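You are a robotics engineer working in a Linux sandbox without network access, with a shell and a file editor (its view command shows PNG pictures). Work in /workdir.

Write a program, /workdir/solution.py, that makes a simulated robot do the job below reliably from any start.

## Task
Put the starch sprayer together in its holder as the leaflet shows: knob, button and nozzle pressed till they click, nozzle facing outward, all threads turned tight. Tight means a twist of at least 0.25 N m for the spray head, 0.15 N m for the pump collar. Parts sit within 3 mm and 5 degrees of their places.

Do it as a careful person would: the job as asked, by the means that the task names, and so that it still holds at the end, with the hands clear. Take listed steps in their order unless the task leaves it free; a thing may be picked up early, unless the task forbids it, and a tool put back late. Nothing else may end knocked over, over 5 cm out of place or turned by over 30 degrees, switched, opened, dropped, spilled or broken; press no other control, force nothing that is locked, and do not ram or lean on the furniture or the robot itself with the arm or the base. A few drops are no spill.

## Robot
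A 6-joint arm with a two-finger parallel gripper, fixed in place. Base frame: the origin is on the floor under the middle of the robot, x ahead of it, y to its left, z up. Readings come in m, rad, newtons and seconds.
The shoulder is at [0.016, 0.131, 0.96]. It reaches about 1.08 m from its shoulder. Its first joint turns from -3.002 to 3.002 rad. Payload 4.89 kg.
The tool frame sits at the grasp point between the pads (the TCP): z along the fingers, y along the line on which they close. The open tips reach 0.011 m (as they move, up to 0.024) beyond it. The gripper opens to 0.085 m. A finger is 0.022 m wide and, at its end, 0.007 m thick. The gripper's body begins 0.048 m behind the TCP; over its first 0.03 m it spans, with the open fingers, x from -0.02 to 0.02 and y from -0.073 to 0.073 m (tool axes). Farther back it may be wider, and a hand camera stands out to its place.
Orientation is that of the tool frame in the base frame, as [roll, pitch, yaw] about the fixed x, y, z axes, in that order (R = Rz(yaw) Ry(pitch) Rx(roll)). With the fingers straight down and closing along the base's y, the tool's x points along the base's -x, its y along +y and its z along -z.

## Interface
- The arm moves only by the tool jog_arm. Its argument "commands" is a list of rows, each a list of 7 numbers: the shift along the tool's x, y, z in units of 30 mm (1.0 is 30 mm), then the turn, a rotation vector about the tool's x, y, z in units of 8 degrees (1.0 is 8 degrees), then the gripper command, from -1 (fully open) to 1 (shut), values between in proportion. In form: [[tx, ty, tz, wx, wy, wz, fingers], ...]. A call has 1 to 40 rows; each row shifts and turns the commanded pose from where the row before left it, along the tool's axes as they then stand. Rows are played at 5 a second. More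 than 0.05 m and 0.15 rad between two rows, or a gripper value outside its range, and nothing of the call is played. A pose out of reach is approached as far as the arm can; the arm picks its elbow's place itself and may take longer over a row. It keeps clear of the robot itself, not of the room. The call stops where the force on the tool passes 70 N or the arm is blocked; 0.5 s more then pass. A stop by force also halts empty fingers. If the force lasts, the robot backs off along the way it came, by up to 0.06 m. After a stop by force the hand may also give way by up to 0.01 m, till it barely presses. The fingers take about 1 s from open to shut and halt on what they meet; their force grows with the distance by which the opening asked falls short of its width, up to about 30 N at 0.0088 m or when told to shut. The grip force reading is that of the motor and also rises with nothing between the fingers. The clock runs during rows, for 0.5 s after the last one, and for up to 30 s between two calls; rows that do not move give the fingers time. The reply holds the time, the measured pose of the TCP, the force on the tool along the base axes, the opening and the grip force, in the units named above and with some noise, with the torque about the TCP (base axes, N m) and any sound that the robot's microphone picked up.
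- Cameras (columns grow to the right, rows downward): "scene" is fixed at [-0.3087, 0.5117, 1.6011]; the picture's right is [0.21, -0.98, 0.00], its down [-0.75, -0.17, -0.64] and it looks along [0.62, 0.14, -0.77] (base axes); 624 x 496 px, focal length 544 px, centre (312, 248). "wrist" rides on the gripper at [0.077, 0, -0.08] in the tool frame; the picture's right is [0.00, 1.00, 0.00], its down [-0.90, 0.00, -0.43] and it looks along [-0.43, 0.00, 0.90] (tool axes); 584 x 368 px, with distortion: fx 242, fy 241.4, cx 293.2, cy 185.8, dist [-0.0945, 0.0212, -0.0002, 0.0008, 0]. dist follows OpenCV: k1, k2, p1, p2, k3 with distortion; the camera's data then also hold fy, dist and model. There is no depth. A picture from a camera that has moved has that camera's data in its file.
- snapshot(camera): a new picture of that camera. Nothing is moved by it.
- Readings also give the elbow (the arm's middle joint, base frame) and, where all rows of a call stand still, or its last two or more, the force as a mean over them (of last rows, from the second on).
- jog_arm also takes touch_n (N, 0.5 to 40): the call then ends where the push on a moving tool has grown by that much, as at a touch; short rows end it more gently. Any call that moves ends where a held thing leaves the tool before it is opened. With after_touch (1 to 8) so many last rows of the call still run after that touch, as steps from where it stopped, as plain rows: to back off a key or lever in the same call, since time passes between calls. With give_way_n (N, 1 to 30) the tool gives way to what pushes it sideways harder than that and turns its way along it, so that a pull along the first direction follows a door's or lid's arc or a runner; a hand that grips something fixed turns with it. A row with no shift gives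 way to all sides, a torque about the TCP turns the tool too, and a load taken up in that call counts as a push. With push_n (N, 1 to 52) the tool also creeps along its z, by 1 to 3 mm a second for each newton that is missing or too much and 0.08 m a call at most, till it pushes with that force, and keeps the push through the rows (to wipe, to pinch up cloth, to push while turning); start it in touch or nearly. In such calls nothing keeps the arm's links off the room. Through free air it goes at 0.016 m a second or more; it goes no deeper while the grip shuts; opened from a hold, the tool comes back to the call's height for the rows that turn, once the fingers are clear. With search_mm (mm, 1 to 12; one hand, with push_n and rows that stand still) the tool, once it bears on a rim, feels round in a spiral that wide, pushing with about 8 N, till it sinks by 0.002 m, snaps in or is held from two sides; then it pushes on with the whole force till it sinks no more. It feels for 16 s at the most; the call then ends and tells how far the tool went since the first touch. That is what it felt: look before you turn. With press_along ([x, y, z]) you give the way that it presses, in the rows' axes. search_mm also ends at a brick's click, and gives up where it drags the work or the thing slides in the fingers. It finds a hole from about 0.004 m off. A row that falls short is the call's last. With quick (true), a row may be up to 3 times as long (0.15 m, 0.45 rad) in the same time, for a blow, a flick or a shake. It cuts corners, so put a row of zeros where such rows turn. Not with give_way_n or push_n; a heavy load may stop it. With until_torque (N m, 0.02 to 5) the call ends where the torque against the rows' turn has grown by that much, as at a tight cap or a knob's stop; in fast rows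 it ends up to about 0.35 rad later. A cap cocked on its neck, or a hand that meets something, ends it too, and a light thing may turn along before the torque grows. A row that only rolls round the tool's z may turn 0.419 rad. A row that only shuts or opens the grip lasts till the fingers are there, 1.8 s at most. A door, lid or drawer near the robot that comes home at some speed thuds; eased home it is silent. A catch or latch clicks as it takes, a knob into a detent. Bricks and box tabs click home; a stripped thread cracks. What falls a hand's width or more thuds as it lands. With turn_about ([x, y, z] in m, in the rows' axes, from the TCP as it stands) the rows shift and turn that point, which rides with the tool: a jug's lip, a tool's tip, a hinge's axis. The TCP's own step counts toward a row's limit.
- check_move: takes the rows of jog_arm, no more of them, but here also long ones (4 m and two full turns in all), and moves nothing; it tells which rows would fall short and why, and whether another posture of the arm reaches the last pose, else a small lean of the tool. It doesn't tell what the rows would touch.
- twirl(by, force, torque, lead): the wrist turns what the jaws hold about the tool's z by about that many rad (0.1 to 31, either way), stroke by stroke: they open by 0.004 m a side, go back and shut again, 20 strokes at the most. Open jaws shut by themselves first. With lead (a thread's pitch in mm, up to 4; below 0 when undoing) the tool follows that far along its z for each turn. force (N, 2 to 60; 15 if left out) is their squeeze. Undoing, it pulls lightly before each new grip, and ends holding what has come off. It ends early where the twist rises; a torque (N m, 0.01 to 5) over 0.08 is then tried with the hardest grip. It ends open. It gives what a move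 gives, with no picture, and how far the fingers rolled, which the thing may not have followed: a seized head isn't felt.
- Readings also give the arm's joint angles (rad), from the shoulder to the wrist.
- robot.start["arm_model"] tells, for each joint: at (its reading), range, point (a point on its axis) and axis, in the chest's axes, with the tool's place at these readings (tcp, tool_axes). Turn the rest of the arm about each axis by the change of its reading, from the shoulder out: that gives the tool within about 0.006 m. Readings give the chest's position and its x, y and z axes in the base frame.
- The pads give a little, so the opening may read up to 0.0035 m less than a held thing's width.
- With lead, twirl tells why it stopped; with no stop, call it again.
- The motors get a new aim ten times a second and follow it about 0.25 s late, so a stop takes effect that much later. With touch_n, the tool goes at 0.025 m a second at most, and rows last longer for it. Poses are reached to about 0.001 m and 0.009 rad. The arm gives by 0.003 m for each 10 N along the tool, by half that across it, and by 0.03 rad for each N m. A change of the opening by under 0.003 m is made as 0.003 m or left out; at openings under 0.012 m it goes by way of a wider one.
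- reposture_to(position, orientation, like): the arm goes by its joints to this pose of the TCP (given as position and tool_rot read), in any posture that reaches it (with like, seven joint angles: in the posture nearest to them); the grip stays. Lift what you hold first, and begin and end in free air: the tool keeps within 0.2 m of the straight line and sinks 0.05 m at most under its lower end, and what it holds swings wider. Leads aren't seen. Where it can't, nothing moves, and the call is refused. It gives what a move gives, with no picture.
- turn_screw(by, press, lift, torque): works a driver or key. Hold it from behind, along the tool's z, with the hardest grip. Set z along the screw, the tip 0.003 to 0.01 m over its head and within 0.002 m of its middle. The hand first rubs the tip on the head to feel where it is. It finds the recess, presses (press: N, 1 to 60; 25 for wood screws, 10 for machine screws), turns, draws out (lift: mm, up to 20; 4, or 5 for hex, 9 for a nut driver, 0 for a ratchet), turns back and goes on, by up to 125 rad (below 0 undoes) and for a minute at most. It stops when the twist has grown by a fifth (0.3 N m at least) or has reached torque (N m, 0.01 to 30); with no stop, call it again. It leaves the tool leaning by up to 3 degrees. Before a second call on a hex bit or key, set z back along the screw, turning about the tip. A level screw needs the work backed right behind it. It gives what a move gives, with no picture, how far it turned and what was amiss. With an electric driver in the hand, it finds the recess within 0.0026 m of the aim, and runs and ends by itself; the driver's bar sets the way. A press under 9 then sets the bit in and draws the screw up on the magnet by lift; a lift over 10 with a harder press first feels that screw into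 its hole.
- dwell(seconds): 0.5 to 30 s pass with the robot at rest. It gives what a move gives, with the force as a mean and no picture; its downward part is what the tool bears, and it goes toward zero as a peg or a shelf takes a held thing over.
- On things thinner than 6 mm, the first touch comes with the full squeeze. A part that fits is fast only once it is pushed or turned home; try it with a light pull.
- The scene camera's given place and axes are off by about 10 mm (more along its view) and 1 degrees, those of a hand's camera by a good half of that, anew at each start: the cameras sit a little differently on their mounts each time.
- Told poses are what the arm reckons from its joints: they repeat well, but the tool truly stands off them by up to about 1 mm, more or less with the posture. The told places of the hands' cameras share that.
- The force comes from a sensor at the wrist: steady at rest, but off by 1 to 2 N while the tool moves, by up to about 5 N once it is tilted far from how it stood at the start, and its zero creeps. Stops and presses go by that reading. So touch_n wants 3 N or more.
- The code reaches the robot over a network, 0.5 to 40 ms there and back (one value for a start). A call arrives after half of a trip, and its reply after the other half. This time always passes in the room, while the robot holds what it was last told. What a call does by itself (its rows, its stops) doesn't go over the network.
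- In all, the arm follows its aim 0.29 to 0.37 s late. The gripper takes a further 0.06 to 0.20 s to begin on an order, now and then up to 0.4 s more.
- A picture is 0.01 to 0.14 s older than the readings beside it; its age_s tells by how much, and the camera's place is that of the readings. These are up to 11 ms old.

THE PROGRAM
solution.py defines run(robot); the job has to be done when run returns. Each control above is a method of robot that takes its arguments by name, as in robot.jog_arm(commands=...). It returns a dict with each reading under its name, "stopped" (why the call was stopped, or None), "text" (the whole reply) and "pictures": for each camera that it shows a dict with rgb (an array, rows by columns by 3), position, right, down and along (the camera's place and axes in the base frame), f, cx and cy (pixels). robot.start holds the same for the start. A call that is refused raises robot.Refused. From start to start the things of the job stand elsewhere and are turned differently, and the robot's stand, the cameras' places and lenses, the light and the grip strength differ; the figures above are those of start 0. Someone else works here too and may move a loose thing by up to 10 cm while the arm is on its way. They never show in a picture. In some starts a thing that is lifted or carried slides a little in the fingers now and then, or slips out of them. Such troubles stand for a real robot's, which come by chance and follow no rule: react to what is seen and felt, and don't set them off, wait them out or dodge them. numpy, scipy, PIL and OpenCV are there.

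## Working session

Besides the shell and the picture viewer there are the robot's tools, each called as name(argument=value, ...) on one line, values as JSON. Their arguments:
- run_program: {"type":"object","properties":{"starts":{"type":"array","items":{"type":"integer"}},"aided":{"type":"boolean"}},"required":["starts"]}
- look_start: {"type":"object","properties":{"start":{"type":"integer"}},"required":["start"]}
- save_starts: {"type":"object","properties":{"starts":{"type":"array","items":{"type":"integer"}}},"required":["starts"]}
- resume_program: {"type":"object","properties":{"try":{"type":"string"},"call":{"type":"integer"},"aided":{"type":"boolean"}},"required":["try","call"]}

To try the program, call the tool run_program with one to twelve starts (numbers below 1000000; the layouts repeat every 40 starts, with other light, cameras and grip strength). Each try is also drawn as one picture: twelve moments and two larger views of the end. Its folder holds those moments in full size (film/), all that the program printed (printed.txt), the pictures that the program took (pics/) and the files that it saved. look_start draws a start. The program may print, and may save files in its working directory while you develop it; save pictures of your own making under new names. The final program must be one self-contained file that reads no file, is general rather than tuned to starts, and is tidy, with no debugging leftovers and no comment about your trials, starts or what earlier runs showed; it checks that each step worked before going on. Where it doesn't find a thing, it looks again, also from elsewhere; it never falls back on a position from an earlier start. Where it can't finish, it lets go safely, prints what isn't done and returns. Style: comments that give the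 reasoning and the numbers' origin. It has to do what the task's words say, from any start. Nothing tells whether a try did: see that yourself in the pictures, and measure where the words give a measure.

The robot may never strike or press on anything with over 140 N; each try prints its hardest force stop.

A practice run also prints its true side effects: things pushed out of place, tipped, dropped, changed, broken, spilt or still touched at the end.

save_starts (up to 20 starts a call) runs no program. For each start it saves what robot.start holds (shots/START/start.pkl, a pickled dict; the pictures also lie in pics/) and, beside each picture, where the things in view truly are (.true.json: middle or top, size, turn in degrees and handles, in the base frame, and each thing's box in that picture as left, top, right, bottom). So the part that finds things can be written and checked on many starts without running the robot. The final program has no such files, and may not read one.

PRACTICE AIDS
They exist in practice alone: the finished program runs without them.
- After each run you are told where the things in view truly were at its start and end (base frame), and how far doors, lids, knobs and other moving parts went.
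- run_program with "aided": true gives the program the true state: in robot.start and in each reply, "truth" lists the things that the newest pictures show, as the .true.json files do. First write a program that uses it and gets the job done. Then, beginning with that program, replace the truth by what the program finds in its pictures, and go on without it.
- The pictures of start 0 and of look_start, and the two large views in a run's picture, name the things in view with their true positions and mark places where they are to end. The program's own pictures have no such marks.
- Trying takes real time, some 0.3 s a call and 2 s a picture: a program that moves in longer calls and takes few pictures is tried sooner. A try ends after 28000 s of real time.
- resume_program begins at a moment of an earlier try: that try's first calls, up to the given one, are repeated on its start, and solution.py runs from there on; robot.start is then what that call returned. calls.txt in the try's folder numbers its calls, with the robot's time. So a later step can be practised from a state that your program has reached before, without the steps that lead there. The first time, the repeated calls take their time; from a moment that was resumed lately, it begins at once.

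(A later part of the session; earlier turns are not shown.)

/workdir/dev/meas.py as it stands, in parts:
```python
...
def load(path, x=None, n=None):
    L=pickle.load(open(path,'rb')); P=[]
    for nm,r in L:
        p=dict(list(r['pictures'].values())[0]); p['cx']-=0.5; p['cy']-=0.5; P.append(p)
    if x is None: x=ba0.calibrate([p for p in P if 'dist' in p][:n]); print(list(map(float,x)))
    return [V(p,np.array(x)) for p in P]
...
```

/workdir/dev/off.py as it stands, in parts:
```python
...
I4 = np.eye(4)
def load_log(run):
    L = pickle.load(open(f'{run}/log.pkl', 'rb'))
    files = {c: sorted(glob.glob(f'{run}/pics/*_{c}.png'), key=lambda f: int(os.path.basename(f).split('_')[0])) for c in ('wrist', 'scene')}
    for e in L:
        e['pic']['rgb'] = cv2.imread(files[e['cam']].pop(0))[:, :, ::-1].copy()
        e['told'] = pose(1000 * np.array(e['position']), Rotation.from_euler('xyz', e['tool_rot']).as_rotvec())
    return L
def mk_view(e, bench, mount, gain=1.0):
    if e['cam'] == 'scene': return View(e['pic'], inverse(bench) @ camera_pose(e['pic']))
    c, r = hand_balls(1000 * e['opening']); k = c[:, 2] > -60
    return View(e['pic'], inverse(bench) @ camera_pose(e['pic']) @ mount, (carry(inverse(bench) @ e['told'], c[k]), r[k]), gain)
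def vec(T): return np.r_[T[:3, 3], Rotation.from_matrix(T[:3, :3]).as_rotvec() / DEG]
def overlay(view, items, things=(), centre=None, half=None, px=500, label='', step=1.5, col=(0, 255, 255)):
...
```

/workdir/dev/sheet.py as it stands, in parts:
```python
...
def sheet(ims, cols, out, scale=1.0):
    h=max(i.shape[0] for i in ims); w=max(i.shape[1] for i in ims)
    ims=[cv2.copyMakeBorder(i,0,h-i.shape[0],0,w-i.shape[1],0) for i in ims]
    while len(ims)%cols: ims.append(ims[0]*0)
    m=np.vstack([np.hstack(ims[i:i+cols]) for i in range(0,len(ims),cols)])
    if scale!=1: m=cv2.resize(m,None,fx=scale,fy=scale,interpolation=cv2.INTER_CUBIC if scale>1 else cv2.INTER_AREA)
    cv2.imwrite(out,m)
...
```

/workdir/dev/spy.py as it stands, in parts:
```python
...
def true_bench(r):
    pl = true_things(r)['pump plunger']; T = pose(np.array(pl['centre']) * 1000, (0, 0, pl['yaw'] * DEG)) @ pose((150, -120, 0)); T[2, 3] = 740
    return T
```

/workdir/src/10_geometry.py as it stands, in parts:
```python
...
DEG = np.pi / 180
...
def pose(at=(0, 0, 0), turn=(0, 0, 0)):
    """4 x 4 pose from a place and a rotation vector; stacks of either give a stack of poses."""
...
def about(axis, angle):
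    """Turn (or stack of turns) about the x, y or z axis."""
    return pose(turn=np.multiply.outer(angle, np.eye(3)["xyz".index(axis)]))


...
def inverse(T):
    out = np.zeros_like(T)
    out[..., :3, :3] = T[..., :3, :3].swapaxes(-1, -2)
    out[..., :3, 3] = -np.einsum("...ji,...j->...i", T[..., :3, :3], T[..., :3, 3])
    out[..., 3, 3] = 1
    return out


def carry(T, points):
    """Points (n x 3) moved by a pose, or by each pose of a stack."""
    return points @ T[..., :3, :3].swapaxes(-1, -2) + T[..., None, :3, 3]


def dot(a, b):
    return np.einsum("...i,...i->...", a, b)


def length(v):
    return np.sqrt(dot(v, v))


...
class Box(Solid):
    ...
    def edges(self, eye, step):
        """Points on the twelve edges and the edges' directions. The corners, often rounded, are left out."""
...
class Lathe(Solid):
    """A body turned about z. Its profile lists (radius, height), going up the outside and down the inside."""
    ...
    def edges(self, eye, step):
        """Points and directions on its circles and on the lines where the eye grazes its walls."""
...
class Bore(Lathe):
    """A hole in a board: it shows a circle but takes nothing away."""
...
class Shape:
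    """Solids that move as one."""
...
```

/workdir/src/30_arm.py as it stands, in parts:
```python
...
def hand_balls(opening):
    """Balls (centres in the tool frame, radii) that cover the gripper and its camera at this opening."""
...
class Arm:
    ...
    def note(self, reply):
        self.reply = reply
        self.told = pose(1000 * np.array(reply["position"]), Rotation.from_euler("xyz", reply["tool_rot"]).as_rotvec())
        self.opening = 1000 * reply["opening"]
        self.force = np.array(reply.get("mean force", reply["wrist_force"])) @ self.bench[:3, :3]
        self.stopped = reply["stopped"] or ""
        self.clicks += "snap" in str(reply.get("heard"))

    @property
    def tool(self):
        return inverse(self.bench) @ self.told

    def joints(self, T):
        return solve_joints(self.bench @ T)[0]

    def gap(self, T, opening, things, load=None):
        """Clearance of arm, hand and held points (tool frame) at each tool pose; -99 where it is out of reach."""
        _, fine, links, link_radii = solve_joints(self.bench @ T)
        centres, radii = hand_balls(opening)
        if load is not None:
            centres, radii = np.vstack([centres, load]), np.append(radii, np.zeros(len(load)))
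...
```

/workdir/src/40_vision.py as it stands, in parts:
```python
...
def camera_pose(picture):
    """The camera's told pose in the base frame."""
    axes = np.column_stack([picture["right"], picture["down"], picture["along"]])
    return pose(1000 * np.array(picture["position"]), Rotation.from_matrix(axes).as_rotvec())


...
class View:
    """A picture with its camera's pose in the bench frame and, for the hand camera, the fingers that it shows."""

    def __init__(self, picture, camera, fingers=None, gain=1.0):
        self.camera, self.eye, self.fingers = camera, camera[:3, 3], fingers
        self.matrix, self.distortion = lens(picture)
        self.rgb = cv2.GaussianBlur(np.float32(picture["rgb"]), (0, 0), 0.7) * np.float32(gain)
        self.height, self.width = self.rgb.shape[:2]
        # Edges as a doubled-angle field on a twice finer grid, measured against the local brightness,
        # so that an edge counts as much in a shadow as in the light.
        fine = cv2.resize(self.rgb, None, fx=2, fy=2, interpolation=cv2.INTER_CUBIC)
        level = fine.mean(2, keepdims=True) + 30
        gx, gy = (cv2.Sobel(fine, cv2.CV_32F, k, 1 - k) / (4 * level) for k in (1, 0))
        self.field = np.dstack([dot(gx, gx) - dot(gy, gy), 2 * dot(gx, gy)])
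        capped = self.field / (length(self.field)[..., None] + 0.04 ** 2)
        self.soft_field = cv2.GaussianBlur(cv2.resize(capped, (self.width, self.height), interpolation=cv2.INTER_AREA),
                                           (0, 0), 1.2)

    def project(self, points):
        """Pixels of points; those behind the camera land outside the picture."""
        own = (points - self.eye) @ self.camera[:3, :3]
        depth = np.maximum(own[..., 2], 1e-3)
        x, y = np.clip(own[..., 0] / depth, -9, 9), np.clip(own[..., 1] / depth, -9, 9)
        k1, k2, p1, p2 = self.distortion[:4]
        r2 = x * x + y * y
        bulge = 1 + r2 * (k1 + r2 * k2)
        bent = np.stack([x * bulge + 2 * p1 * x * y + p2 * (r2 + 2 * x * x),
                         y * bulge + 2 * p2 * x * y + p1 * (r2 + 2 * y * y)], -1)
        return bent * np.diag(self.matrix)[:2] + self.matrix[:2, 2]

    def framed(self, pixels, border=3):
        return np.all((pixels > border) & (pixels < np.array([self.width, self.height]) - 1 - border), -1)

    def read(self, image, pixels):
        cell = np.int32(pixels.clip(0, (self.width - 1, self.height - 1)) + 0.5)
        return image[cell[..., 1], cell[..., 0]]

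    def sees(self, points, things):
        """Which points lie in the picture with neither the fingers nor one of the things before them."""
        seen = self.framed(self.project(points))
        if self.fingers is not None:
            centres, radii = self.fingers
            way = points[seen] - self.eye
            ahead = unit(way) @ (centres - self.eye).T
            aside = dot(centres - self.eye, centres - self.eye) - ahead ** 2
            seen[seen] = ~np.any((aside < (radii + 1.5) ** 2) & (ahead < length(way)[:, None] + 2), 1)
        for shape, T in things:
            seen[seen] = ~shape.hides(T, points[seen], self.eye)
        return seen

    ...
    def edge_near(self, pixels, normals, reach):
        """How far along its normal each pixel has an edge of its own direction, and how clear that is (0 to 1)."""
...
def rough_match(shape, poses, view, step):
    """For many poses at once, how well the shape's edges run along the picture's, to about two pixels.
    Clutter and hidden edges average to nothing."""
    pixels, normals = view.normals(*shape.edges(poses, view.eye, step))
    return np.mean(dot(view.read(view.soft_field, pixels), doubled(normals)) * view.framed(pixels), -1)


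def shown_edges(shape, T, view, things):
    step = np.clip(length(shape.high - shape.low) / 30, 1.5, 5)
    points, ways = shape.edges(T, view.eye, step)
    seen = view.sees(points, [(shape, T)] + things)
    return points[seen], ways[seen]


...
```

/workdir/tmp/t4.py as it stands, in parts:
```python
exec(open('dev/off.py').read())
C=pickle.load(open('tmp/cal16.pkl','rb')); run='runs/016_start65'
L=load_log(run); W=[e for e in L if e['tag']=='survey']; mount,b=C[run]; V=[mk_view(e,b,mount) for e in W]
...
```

View /workdir/tmp/a.png

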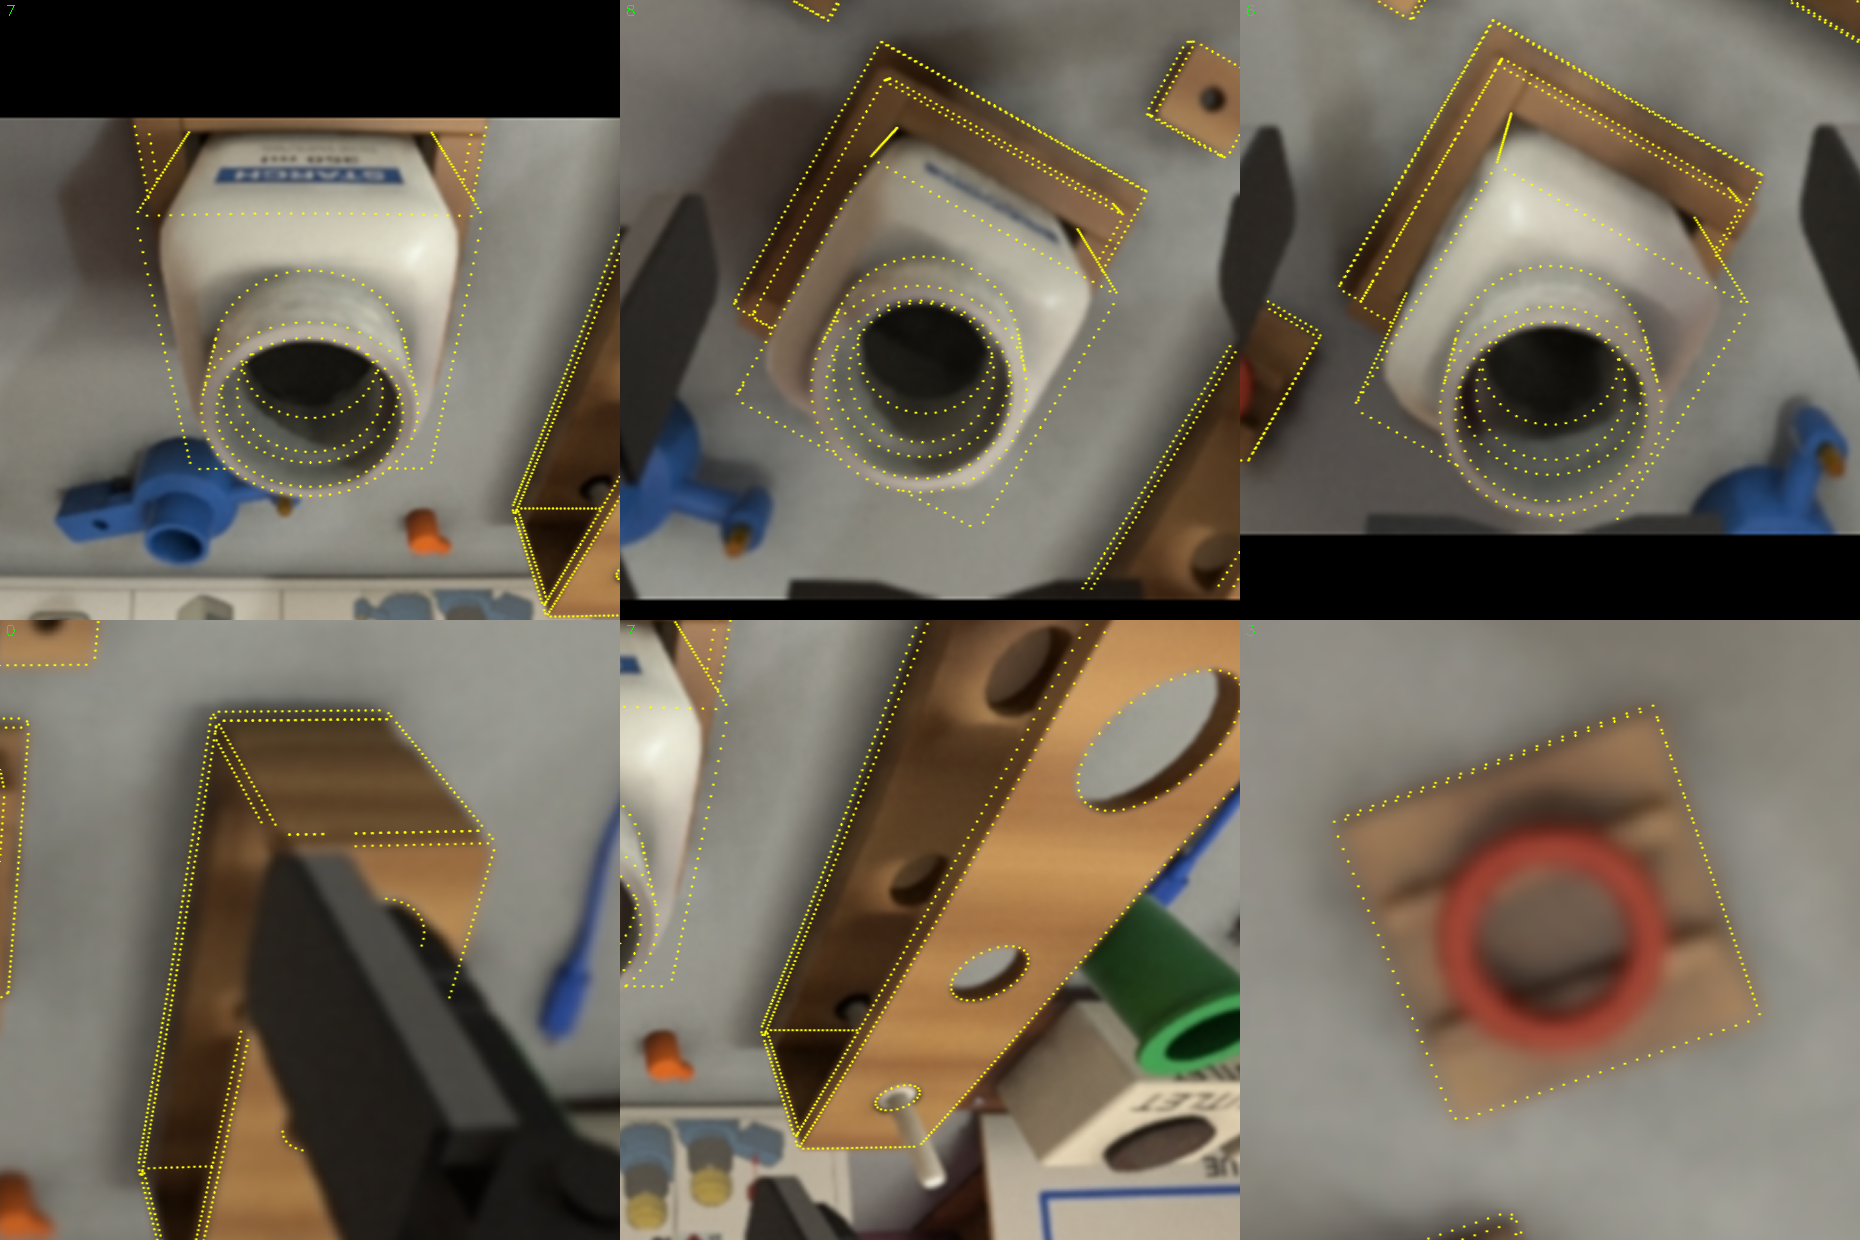

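```bash
cd /workdir; python - <<'E'
s=open('src/40_vision.py').read()
s=s.replace('''    """A picture with its camera's pose in the bench frame and, for the hand camera, the fingers that it shows."""

    def __init__(self, picture, camera, fingers=None, gain=1.0):
        self.camera, self.eye, self.fingers = camera, camera[:3, 3], fingers
''','''    """A picture with its camera's pose in the bench frame; for the hand camera also the tool's pose and opening."""

    def __init__(self, picture, camera, tool=None, opening=None, gain=1.0):
        self.camera, self.eye, self.tool = camera, camera[:3, 3], tool
''')
s=s.replace('''                                           (0, 0), 1.2)
''','''                                           (0, 0), 1.2)
        self.open = np.zeros((self.height, self.width), np.uint8)  # where neither border nor fingers are
        self.open[4:-4, 4:-4] = 1
        if tool is not None:
            centres, radii = hand_balls(opening)
            skin = centres[:, None] + (radii[:, None, None] + 1) * np.vstack([np.eye(3), -np.eye(3)])
            for side in (1, -1):
                finger = skin[(side * centres[:, 1] > 0) & (centres[:, 2] > -70)].reshape(-1, 3)
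                cv2.fillConvexPoly(self.open, cv2.convexHull(np.int32(self.project(carry(tool, finger)) + 0.5)), 0)
            self.open[-25:] = 0  # the gripper's body
        self.soft_field *= self.open[..., None]
''')
a=s.index('    def framed(self'); b=s.index('    def read(self')
s=s[:a]+s[b:]
a=s.index('        seen = self.framed('); b=s.index('        for shape, T in things:\n            seen')
s=s[:a]+'        seen = self.read(self.open, self.project(points)) > 0\n'+s[b:]
s=s.replace(' * view.framed(pixels), -1)',', -1)')
a=s.index('def shown_edges'); 
s=s[:a]+'''def match_edges(shape, T, view, things, reach):
    """Pairs the shape's visible edge points with the picture's edges. Gives the points, the pixels that each moves
    across its edge for a mm along x, y and z, how far off the picture's edge lies, and how clear that is."""
    points, ways = shape.edges(T, view.eye, np.clip(length(shape.high - shape.low) / 30, 1.5, 5))
    seen = view.sees(points, [(shape, T)] + things)
    points, ways = points[seen], ways[seen]
    if not len(points):
        return points, points, np.zeros(0), np.zeros(0)
    pixels, normals = view.normals(points, ways)
    push = np.column_stack([dot(view.project(points + 0.1 * k) - pixels, normals) / 0.1 for k in np.eye(3)])
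    return (points, push, *view.edge_near(pixels, normals, reach))


def pose_slopes(points, push, pivot):
    """Pixels that edge points move for a mm along, and a degree about, each axis of the pivot."""
    push = push @ pivot[:3, :3]
    return np.hstack([push, np.cross(carry(inverse(pivot), points), push) * DEG])


def best_step(rows, reach, slack, so_far):
    """Least squares on (slopes, offsets, clearness) rows that ignores stray edges and keeps the sum of all steps
    within about `slack`."""
    slope, offset, clear = (np.concatenate(column) for column in zip(*rows))
    step, stiffness = np.zeros(len(slack)), 1 / np.square(slack)
    for _ in range(4):
        weight = clear / (1 + ((offset - slope @ step) / (0.6 * reach)) ** 2) ** 2 / (2 * reach ** 2)
        step = np.linalg.solve(slope.T * weight @ slope + np.diag(stiffness),
                               slope.T * weight @ offset - stiffness * so_far)
    return step


def fit(shape, start, views, things, slack, reaches=(4, 3, 2, 1.5, 1, 1, 0.7), axes=np.eye(4)):
    """The pose near `start` that lays the shape's visible edges on those of the views.

    `slack` says how far it may plausibly stray: mm along and degrees about the three `axes`."""
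    T, change, pivot = start, np.zeros(6), axes.copy()
    pivot[:3, 3] = carry(start, shape.middle[None])[0]
    for reach in reaches:
        matches = [match_edges(shape, T, view, things, reach) for view in views]
        rows = [(pose_slopes(points, push, pivot @ pose(change[:3])), offset, clear)
                for points, push, offset, clear in matches]
        change += best_step(rows, reach, slack, change)
        T = pivot @ pose(change[:3], change[3:] * DEG) @ inverse(pivot) @ start
    return T


def edge_support(shape, T, views, things):
    """The share of the shape's visible edges that the views confirm, and how many points that rests on."""
    matches = [match_edges(shape, T, view, things, 0.8) for view in views]
    marks = np.concatenate([clear * np.exp(-0.5 * (offset / 0.8) ** 2) for _, _, offset, clear in matches])
    return marks.sum() / (len(marks) + 10), len(marks)


def fit_mount(shape, T, views, things, reaches):
    """Fits a known shape and the hand camera's seat on its mount together, and corrects the views.
    Gives the shape's pose and the seat's correction in the camera's axes."""
    seat, change = np.eye(4), np.zeros(12)
    for reach in reaches:
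        rows = []
        for view in views:
            points, push, offset, clear = match_edges(shape, T, view, things, reach)
            rows.append((np.hstack([pose_slopes(points, push, T), -pose_slopes(points, push, view.camera)]),
                         offset, clear))
        step = best_step(rows, reach, (20, 20, 5, 1, 1, 5, 6, 6, 6, 1, 1, 1), change)
        change += step
        T, nudge = T @ pose(step[:3], step[3:6] * DEG), pose(step[6:9], step[9:] * DEG)
        seat = seat @ nudge
        for view in views:
            view.camera = view.camera @ nudge
    return T, seat
'''
s=s.replace("self.camera, self.eye, self.tool = camera, camera[:3, 3], tool","self.camera, self.tool = camera, tool")
s=s.replace('''    def project(self, points):''','''    @property
    def eye(self):
        return self.camera[:3, 3]

    def project(self, points):''')
open('src/40_vision.py','w').write(s)
s=open('dev/off.py').read()
a=s.index("    c, r = hand_balls"); b=s.index("def vec")
s=s[:a]+"    return View(e['pic'], inverse(bench) @ camera_pose(e['pic']) @ mount, inverse(bench) @ e['told'], 1000 * e['opening'], gain)\n"+s[b:]
s+='''
def dimfit(make, x0, data, reaches=(2, 1.5, 1, 1, 0.7, 0.7), slack=2.0, free=None, step=1.5):
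    """data: list of [T, views, things]; fits the dimensions x and (by `free` slack) each pose"""
    x = np.array(x0, float); ch = np.zeros(len(x) + 6 * len(data))
    for reach in reaches:
        S = make(*x); D = [make(*(x + 1e-3 * np.eye(len(x))[k])) for k in range(len(x))]; rows = []
        for i, (T, views, things) in enumerate(data):
            for v in views:
                P, W = S.edges(T, v.eye, step); seen = v.sees(P, [(S, T)] + things)
                if not seen.any(): continue
                px, n = v.normals(P[seen], W[seen]); off, clear = v.edge_near(px, n, reach)
                push = np.column_stack([dot(v.project(P[seen] + 0.1 * k) - px, n) / 0.1 for k in np.eye(3)])
                J = np.zeros((len(px), len(ch)))
                for k, d in enumerate(D):
                    Q = d.edges(T, v.eye, step)[0]
                    if Q.shape == P.shape: J[:, k] = dot((Q - P)[seen], push) / 1e-3
                J[:, len(x) + 6 * i:len(x) + 6 * i + 6] = pose_slopes(P[seen], push, T); rows.append((J, off, clear))
        st = best_step(rows, reach, np.r_[np.full(len(x), slack), np.tile(free if free is not None else [1e-3] * 6, len(data))], ch); ch += st; x += st[:len(x)]
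        for i, d in enumerate(data): s6 = st[len(x) + 6 * i:][:6]; d[0] = d[0] @ pose(s6[:3], s6[3:] * DEG)
    return x
'''
open('dev/off.py','w').write(s)
E
cat > tmp/t5.py <<'E'
exec(open('dev/off.py').read())
C=pickle.load(open('tmp/cal16.pkl','rb'))
BODY=Shape(Box((-35,-35,6),(35,35,88)),Lathe([(0,80),(40,80),(24,100),(24,121),(0,121)]))
def make(b,bh,w,wh,wi,x0,x1,y0,y1,top,und,low,end,d1,d2,d3,s,sh,k,kh):
    return Shape(Box((-b,-b,0),(b,b,bh)),Box((-w,-w,bh),(w,-wi,wh)),Box((-w,wi,bh),(w,w,wh)),Box((-w,-wi,bh),(-wi,wi,wh)),Box((wi,-wi,bh),(w,wi,wh)),
      Box((x0,y0,und),(x1,y1,top)),Box((x0,y0,0),(x1,y1,low)),Box((x0,y0,low),(x1,y0+end,und)),Box((x0,y1-end,low),(x1,y1,und)),
      Bore(-150,120,top,d1),Bore(-150,50,top,d2),Bore(-150,-25,top,d3),Box((110-s,-85-s,0),(110+s,-85+s,sh)),Box((-60-k,-100-k,0),(-60+k,-100+k,kh)))
x=np.array([58,6,48,28,37,-180,-120,-60,160,76,70,16,6,18,24.5,33,30,4,16,12.])+0.011
data=[]
for run,(mount,b) in C.items():
    L=load_log(run); data.append([I4,[mk_view(e,b,mount) for e in L if e['tag']=='survey'],[(BODY,I4)]])
for it in range(3):
    x=dimfit(make,x,data,(2.5,2,1.5,1,0.7) if it==0 else (1,.7),3,(1,1,1,.2,.2,.2),5.01); print(x)
    for d,run in zip(data,C):
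        d[0],seat=fit_mount(make(*x),d[0],d[1],d[2],(1.5,1,0.7)); C[run]=(C[run][0]@seat,C[run][1])
        if it==2: print(run[-7:],vec(C[run][0]),vec(inverse(true_bench(load_log(run)[0]))@C[run][1]@d[0]),np.round(edge_support(make(*x),d[0],d[1],d[2]),2))
V=data[5][1]; th=[(make(*x),data[5][0]),(BODY,I4)]
ims=[overlay(V[i],th[:1],th,np.array(c),h,620,str(i),4) for i,c,h in [(0,(0,0,20),85),(8,(0,0,40),85),(4,(0,0,30),85),(4,(-150,0,40),110),(7,(-150,60,40),140),(0,(110,-85,10),45)]]
sheet(ims,3,'tmp/a.png')
E
python tmp/t5.py
```

```text
[  58.24    2.24   50.81   30.17   37.16 -179.81 -120.    -59.64  159.71   73.46   65.95   18.71    7.85   16.04   23.97   33.23   30.68    0.94   15.89   10.11]
[  58.26    1.22   50.82   29.91   37.19 -179.74 -119.91  -59.66  159.71   73.19   65.65   18.53    7.85   16.05   23.96   33.22   30.76    0.35   15.91    9.79]
[  58.26    0.82   50.83   29.82   37.21 -179.73 -119.89  -59.65  159.67   73.1    65.55   18.51    7.86   16.04   23.94   33.21   30.78    0.18   15.91    9.75]
start45 [-6.56 -3.24 -3.7  -0.63 -0.19  0.23] [ 0.22  0.66  2.04  0.08 -0.22  0.06] [   0.78 5139.  ]
start50 [ 1.33  1.16 -4.19 -0.64 -0.27  0.3 ] [ 0.68 -1.07  1.95 -0.1  -0.07 -0.04] [   0.77 4977.  ]
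start53 [-4.15 -0.3   4.5  -0.34  0.23  0.52] [ 0.4   0.71  2.48  0.11 -0.15 -0.06] [   0.71 5027.  ]
start54 [-1.52  0.15  2.79  0.37 -0.21 -0.15] [-0.17  0.4   0.91 -0.06 -0.05 -0.1 ] [   0.77 5053.  ]
start56 [ 2.89  0.88 -2.72  0.26  0.31 -0.46] [-0.07  0.12  1.35 -0.06 -0.12  0.05] [   0.77 4959.  ]
start65 [ 0.89  0.26 -3.75  0.63  0.5   0.02] [ 0.1  -0.93  1.43 -0.13 -0.07  0.04] [   0.74 4980.  ]
start68 [-3.83  0.79 -2.7  -0.68  0.11 -0.19] [ 0.04  1.17  2.11  0.13 -0.18  0.11] [   0.76 5040.  ]
start78 [ -0.83  -3.31 -10.69  -0.5   -0.35  -0.55] [ 0.48 -0.02  1.71 -0.02 -0.13  0.02] [   0.78 5098.  ]
```

View /workdir/tmp/a.png

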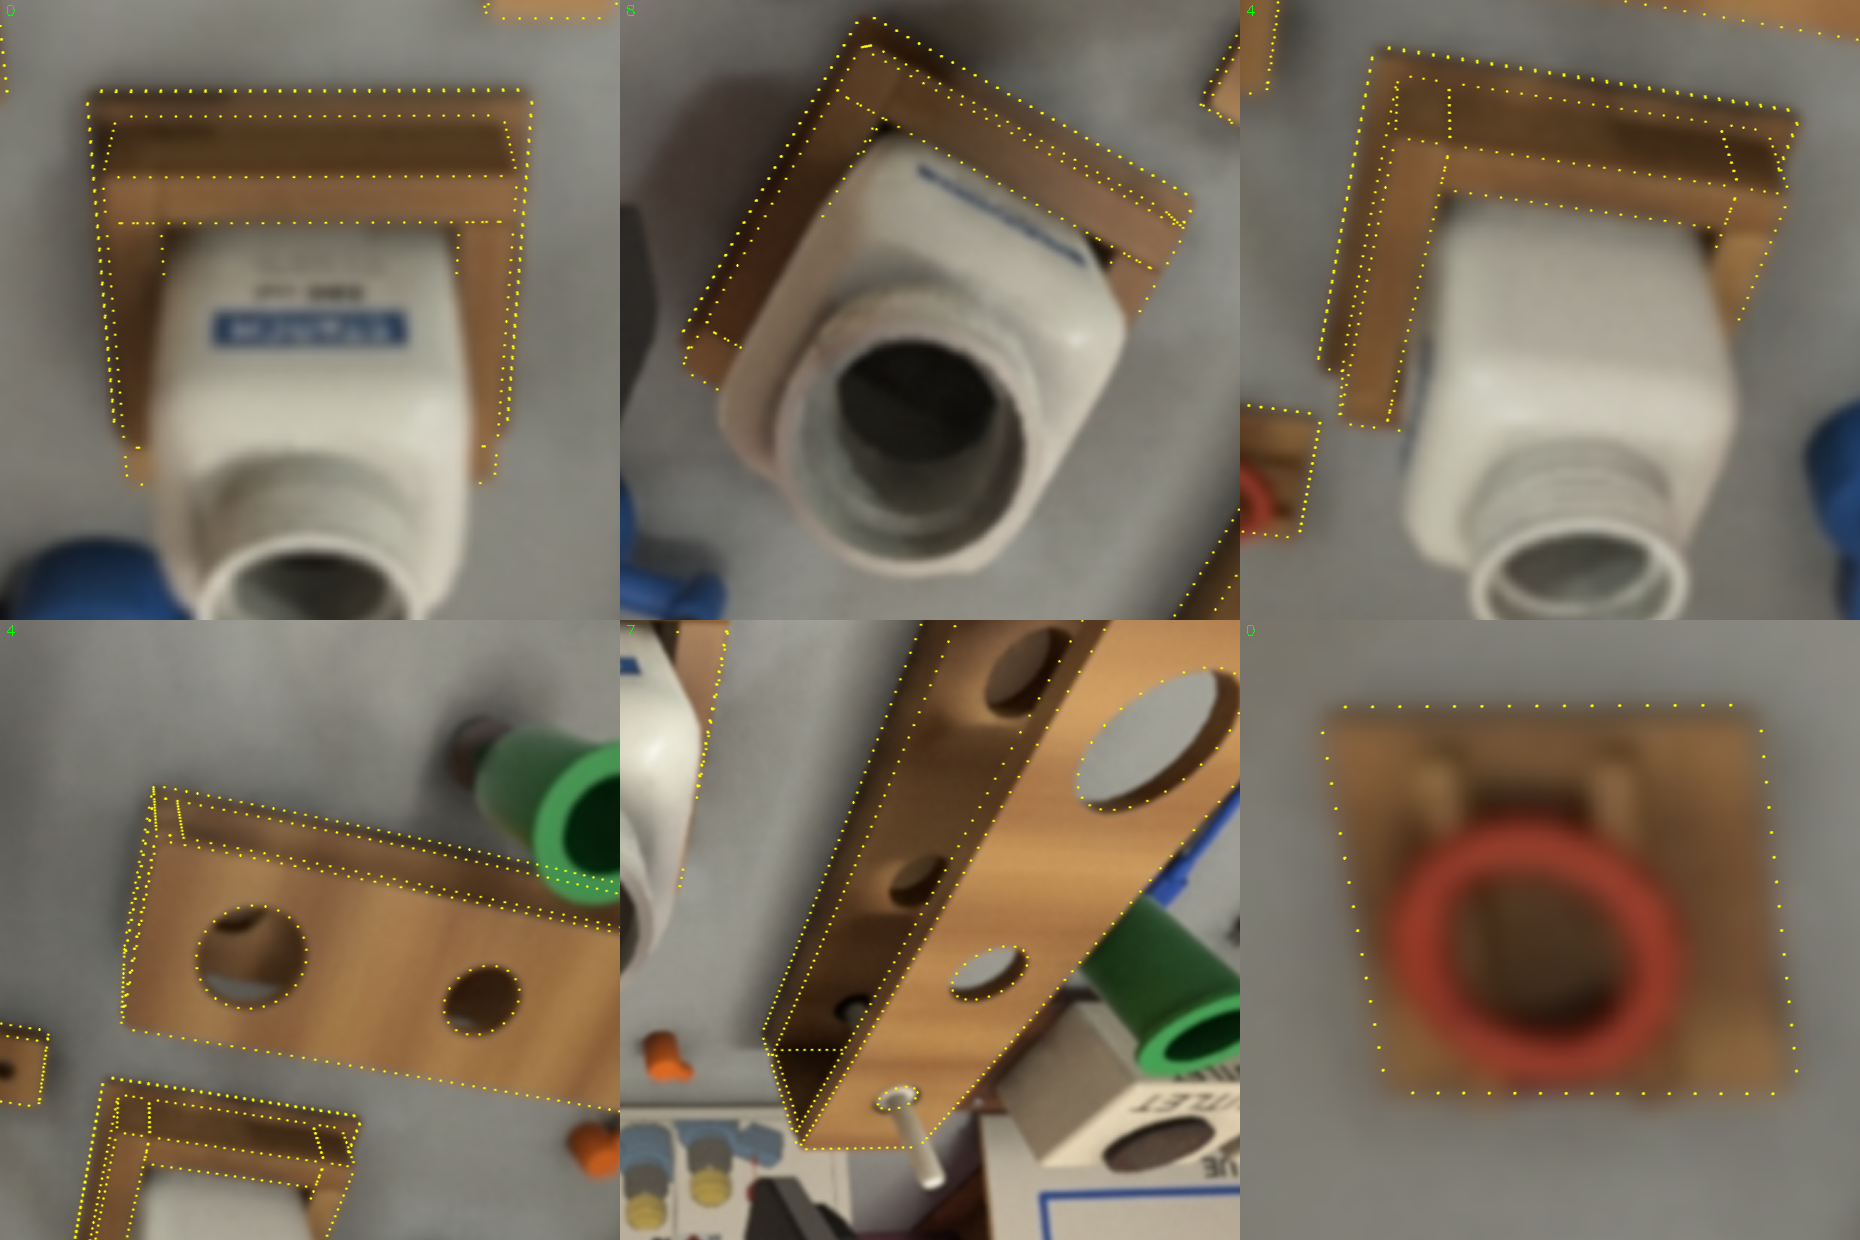

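```bash
cd /workdir; cat > tmp/t5.py <<'E'
exec(open('dev/off.py').read())
C=pickle.load(open('tmp/cal16.pkl','rb'))
BODY=Shape(Box((-35,-35,6),(35,35,88)),Lathe([(0,80),(40,80),(24,100),(24,121),(0,121)]))
OCC=Shape(Box((-50,-50,0),(50,50,31)),Box((-179.5,-59.5,0),(-120.5,160,20)),Box((-179.5,-59.5,0),(-120.5,-52,70)),Box((-179.5,152,0),(-120.5,159.5,70)))
def make(w,wh,x0,x1,y0,y1,top,und,d1,d2,d3,k,kh,bx,by):
    return Shape(Box((-w,-w,wh),(w,w,wh)),Box((x0,y0,und),(x1,y1,top)),
      Bore(-150,120,top,d1),Bore(-150,50,top,d2),Bore(-150,-25,top,d3),Box((bx-k,by-k,kh),(bx+k,by+k,kh)))
def neck(ro,ri,top): return Shape(Lathe([(ri,top-9),(ro,top-9),(ro,top),(ri,top)],smooth=(0,1)))
x=np.array([51,32,-180,-120,-60,160,75,67.5,16,24,33,16,12.,-60,-100])+0.011
data=[]; B=[]
for run,(mount,b) in C.items():
    L=load_log(run); data.append([I4,[mk_view(e,b,mount) for e in L if e['tag']=='survey'],[(BODY,I4),(OCC,I4)]]); B.append(inverse(true_bench(L[0]))@b)
for it in range(4):
    x=dimfit(make,x,data,(1.5,1,0.7) if it==0 else (1,.7),3,(1,1,1,.2,.2,.2),5.01); print(x)
    for d,run,b in zip(data,C,B):
        d[0],seat=fit_mount(make(*x),d[0],d[1],d[2],(1,0.7,0.7)); C[run]=(C[run][0]@seat,C[run][1])
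        if it==3:
            N=fit(neck(24,20.7,121),I4,d[1],[],(3,3,3,.5,.5,.1),(2,1.5,1,.7,.7))
            print(run[-7:],vec(C[run][0]),vec(b@d[0]),np.round(edge_support(make(*x),d[0],d[1],d[2]),2),'neck',(b@N)[:3,3], (inverse(d[0])@N)[:3,3])
            h=[]
            for sub in (slice(0,None,2),slice(1,None,2)):
                import copy; VV=[copy.copy(v) for v in d[1][sub]]; h.append(vec(fit_mount(make(*x),d[0],VV,d[2],(1,.7,.7,.7))[1])[:3])
            print('      halves',*h)
print(dimfit(neck,(24,20.7,121),[[d[0],d[1],[]] for d in data],free=(2,2,.001,.001,.001,.001)))
E
python tmp/t5.py
```

```text
[  50.93   32.2  -179.88 -120.04  -59.94  159.75   75.86   68.32   16.05   23.95   33.23   15.89   12.29  -60.25 -100.2 ]
[  50.92   32.25 -179.84 -120.02  -59.93  159.64   75.79   68.23   16.07   23.93   33.24   15.88   12.41  -60.16 -100.21]
[  50.91   32.29 -179.82 -120.02  -59.93  159.59   75.73   68.17   16.07   23.92   33.23   15.88   12.43  -60.14 -100.2 ]
[  50.91   32.32 -179.82 -120.03  -59.91  159.57   75.7    68.14   16.07   23.92   33.22   15.88   12.44  -60.12 -100.19]
start45 [-6.3  -3.19 -3.94 -0.65 -0.24  0.22] [ 0.33  0.67 -0.3   0.1  -0.22  0.02] [   0.82 2338.  ] neck [ 0.64 -0.57  0.31] [ 0.32 -1.24  0.62]
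      halves [-0.34 -0.04  0.15] [ 0.18 -0.31  0.27]
start50 [ 1.29  1.31 -4.35 -0.61 -0.27  0.28] [ 0.72 -1.06 -0.71 -0.06 -0.03 -0.06] [   0.8 2264. ] neck [ 0.61 -1.92  0.3 ] [-0.11 -0.86  1.01]
      halves [ 0.71 -0.34 -0.39] [-0.15 -0.44  0.7 ]
start53 [-4.16 -0.08  4.31 -0.34  0.22  0.48] [ 0.61  0.83 -0.03  0.14 -0.09 -0.06] [   0.75 2316.  ] neck [ 0.25 -0.34  0.24] [-0.36 -1.17  0.28]
      halves [0.19 0.74 0.22] [-0.16 -0.79  1.3 ]
start54 [-1.59  0.38  2.81  0.4  -0.2  -0.18] [-0.1   0.46 -1.84 -0.02  0.04 -0.11] [   0.8 2267. ] neck [ 0.37 -0.62 -0.94] [ 0.47 -1.08  0.9 ]
      halves [-0.16  0.1   0.2 ] [ 0.02 -0.33 -0.01]
start56 [ 2.94  0.95 -2.74  0.27  0.31 -0.5 ] [-0.06  0.18 -1.41 -0.01 -0.04  0.03] [   0.8 2252. ] neck [ 0.05 -0.16 -0.67] [ 0.12 -0.34  0.74]
      halves [-0.04  0.02  0.33] [ 0.14 -0.15 -0.06]
start65 [ 0.92  0.18 -3.93  0.59  0.5   0.02] [ 0.16 -0.84 -1.15 -0.06  0.01  0.01] [   0.78 2236.  ] neck [-0.02 -0.34 -0.15] [-0.18  0.5   1.01]
      halves [-0.16  1.03  0.48] [ 0.11  0.3  -0.79]
start68 [-3.75  0.97 -2.93 -0.67  0.09 -0.21] [ 0.2   1.22 -0.27  0.16 -0.19  0.07] [   0.79 2321.  ] neck [-0.22 -0.23  0.55] [-0.41 -1.44  0.82]
      halves [0.55 0.5  0.02] [ 0.06 -0.45  0.04]
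start78 [ -0.9   -2.91 -10.82  -0.43  -0.36  -0.61] [ 0.58 -0.05 -0.96 -0.05 -0.08  0.04] [   0.82 2294.  ] neck [ 0.42 -1.68  0.12] [-0.16 -1.63  1.08]
      halves [ 0.35 -1.04 -0.13] [ 0.11 -0.62  0.6 ]
[ 23.86  20.21 122.2 ]
```

```bash
cd /workdir; cat > src/20_models.py <<'E'


# ---------------------------------------------------------------- what stands on the bench

HERE = np.eye(4)
FIXTURE = Shape(
    Box((-58, -58, 0), (58, 58, 6)), Box((-51, -51, 0), (51, 51, 31.5)),
    Box((-180, -60, 67.4), (-120, 160, 75)), Box((-180, -60, 0), (-120, 160, 20)),
    Box((-180, -60, 0), (-120, -52, 68)), Box((-180, 152, 0), (-120, 160, 68)),
    Box((80, -115, 0), (140, -55, 4)), Box((96, -111, 0), (102, -59, 13)), Box((118, -111, 0), (124, -59, 13)),
    Box((-76, -116, 0), (-44, -84, 11.7)))
LANDMARKS = Shape(
    Box((-51, -51, 31.5), (51, 51, 31.5)), Box((-179.8, -59.9, 67.4), (-120, 159.6, 75)),
    Bore(-150, 120, 75, 16), Bore(-150, 50, 75, 24), Bore(-150, -25, 75, 33.2),
    Box((-76, -116, 11.7), (-44, -84, 11.7)))
BOTTLE = Shape(Box((-35, -35, 6), (35, 35, 88)),
               Lathe([(17, 80), (40, 80), (24, 100), (24, 121), (20.7, 121), (20.7, 112), (17, 112)]))
NECK = Shape(Lathe([(20.4, 112), (23.9, 112), (23.9, 121), (20.4, 121)], smooth=(0, 1)))
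LEAFLET = Shape(Box((-175, 0, -2), (175, 306, 0), about("x", 60 * DEG)))
ROOM = Shape(Box((-1500, -410, -40), (300, 500, 0)), Box((297, -1500, -700), (400, 600, 1500)),
             Box((-1500, 400, 0), (300, 500, 1500)), Box((-900, 120, 0), (-255, 225, 58)),
             Box((-900, 0, -30), (-215, 400, 0), pose((0, 230, 0), (60 * DEG, 0, 0))))
E
cat > tmp/t6.py <<'E'
exec(open('dev/off.py').read())
import copy
C=pickle.load(open('tmp/cal16.pkl','rb')); rng=np.random.default_rng(0); th=[(FIXTURE,I4),(BOTTLE,I4)]; C2={}
for run,(mount,b) in C.items():
    L=load_log(run); V=[mk_view(e,b,mount) for e in L if e['tag']=='survey']
    T,seat=fit_mount(LANDMARKS,I4,V,[(BOTTLE,I4)],(1.5,1,.7,.7)); C2[run]=(mount@seat,b@T); out=[]
    for k in range(4):
        VV=[copy.copy(v) for v in V]; e=pose(rng.normal(0,5,3),rng.normal(0,.5,3)*DEG)
        for v in VV: v.camera=v.camera@e
        T0=pose(np.r_[rng.normal(0,12,2),0],(0,0,rng.normal(0,1.5)*DEG)); t=time.time()
        T1,s1=fit_mount(LANDMARKS,T0,VV[:6],[(BOTTLE,T0)],(16,12,10,8,6,5,4,3))
        for v in VV[6:]: v.camera=v.camera@s1
        T1,s2=fit_mount(LANDMARKS,T1,VV,[(BOTTLE,T1)],(3,2,1.5,1,.7,.7))
        out.append('%.1f/%.1f'%(length((inverse(T)@T1)[:3,3]),length((e@s1@s2)[:3,3])))
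    print(run[-7:],out,time.time()-t)
pickle.dump(C2,open('tmp/cal16.pkl','wb'))
E
python tmp/t6.py
```

```text
start45 ['10.2/9.7', '0.0/0.0', '0.0/0.0', '0.0/0.0'] 0.2512502670288086
start50 ['0.0/0.0', '0.0/0.0', '0.0/0.1', '0.0/0.0'] 0.25248146057128906
start53 ['13.7/0.6', '0.0/0.0', '0.0/0.0', '10.1/5.7'] 0.25017595291137695
start54 ['0.0/0.1', '0.0/0.0', '9.9/8.4', '9.4/16.4'] 0.25174713134765625
start56 ['0.0/0.0', '12.2/4.6', '19.0/11.8', '10.5/5.8'] 0.25317859649658203
start65 ['0.0/0.0', '22.9/15.0', '0.0/0.0', '0.0/0.0'] 0.24940013885498047
start68 ['13.4/11.4', '12.9/8.7', '15.4/13.2', '0.0/0.0'] 0.2520582675933838
start78 ['24.7/12.3', '0.0/0.1', '9.5/18.7', '0.0/0.0'] 0.25110554695129395
```

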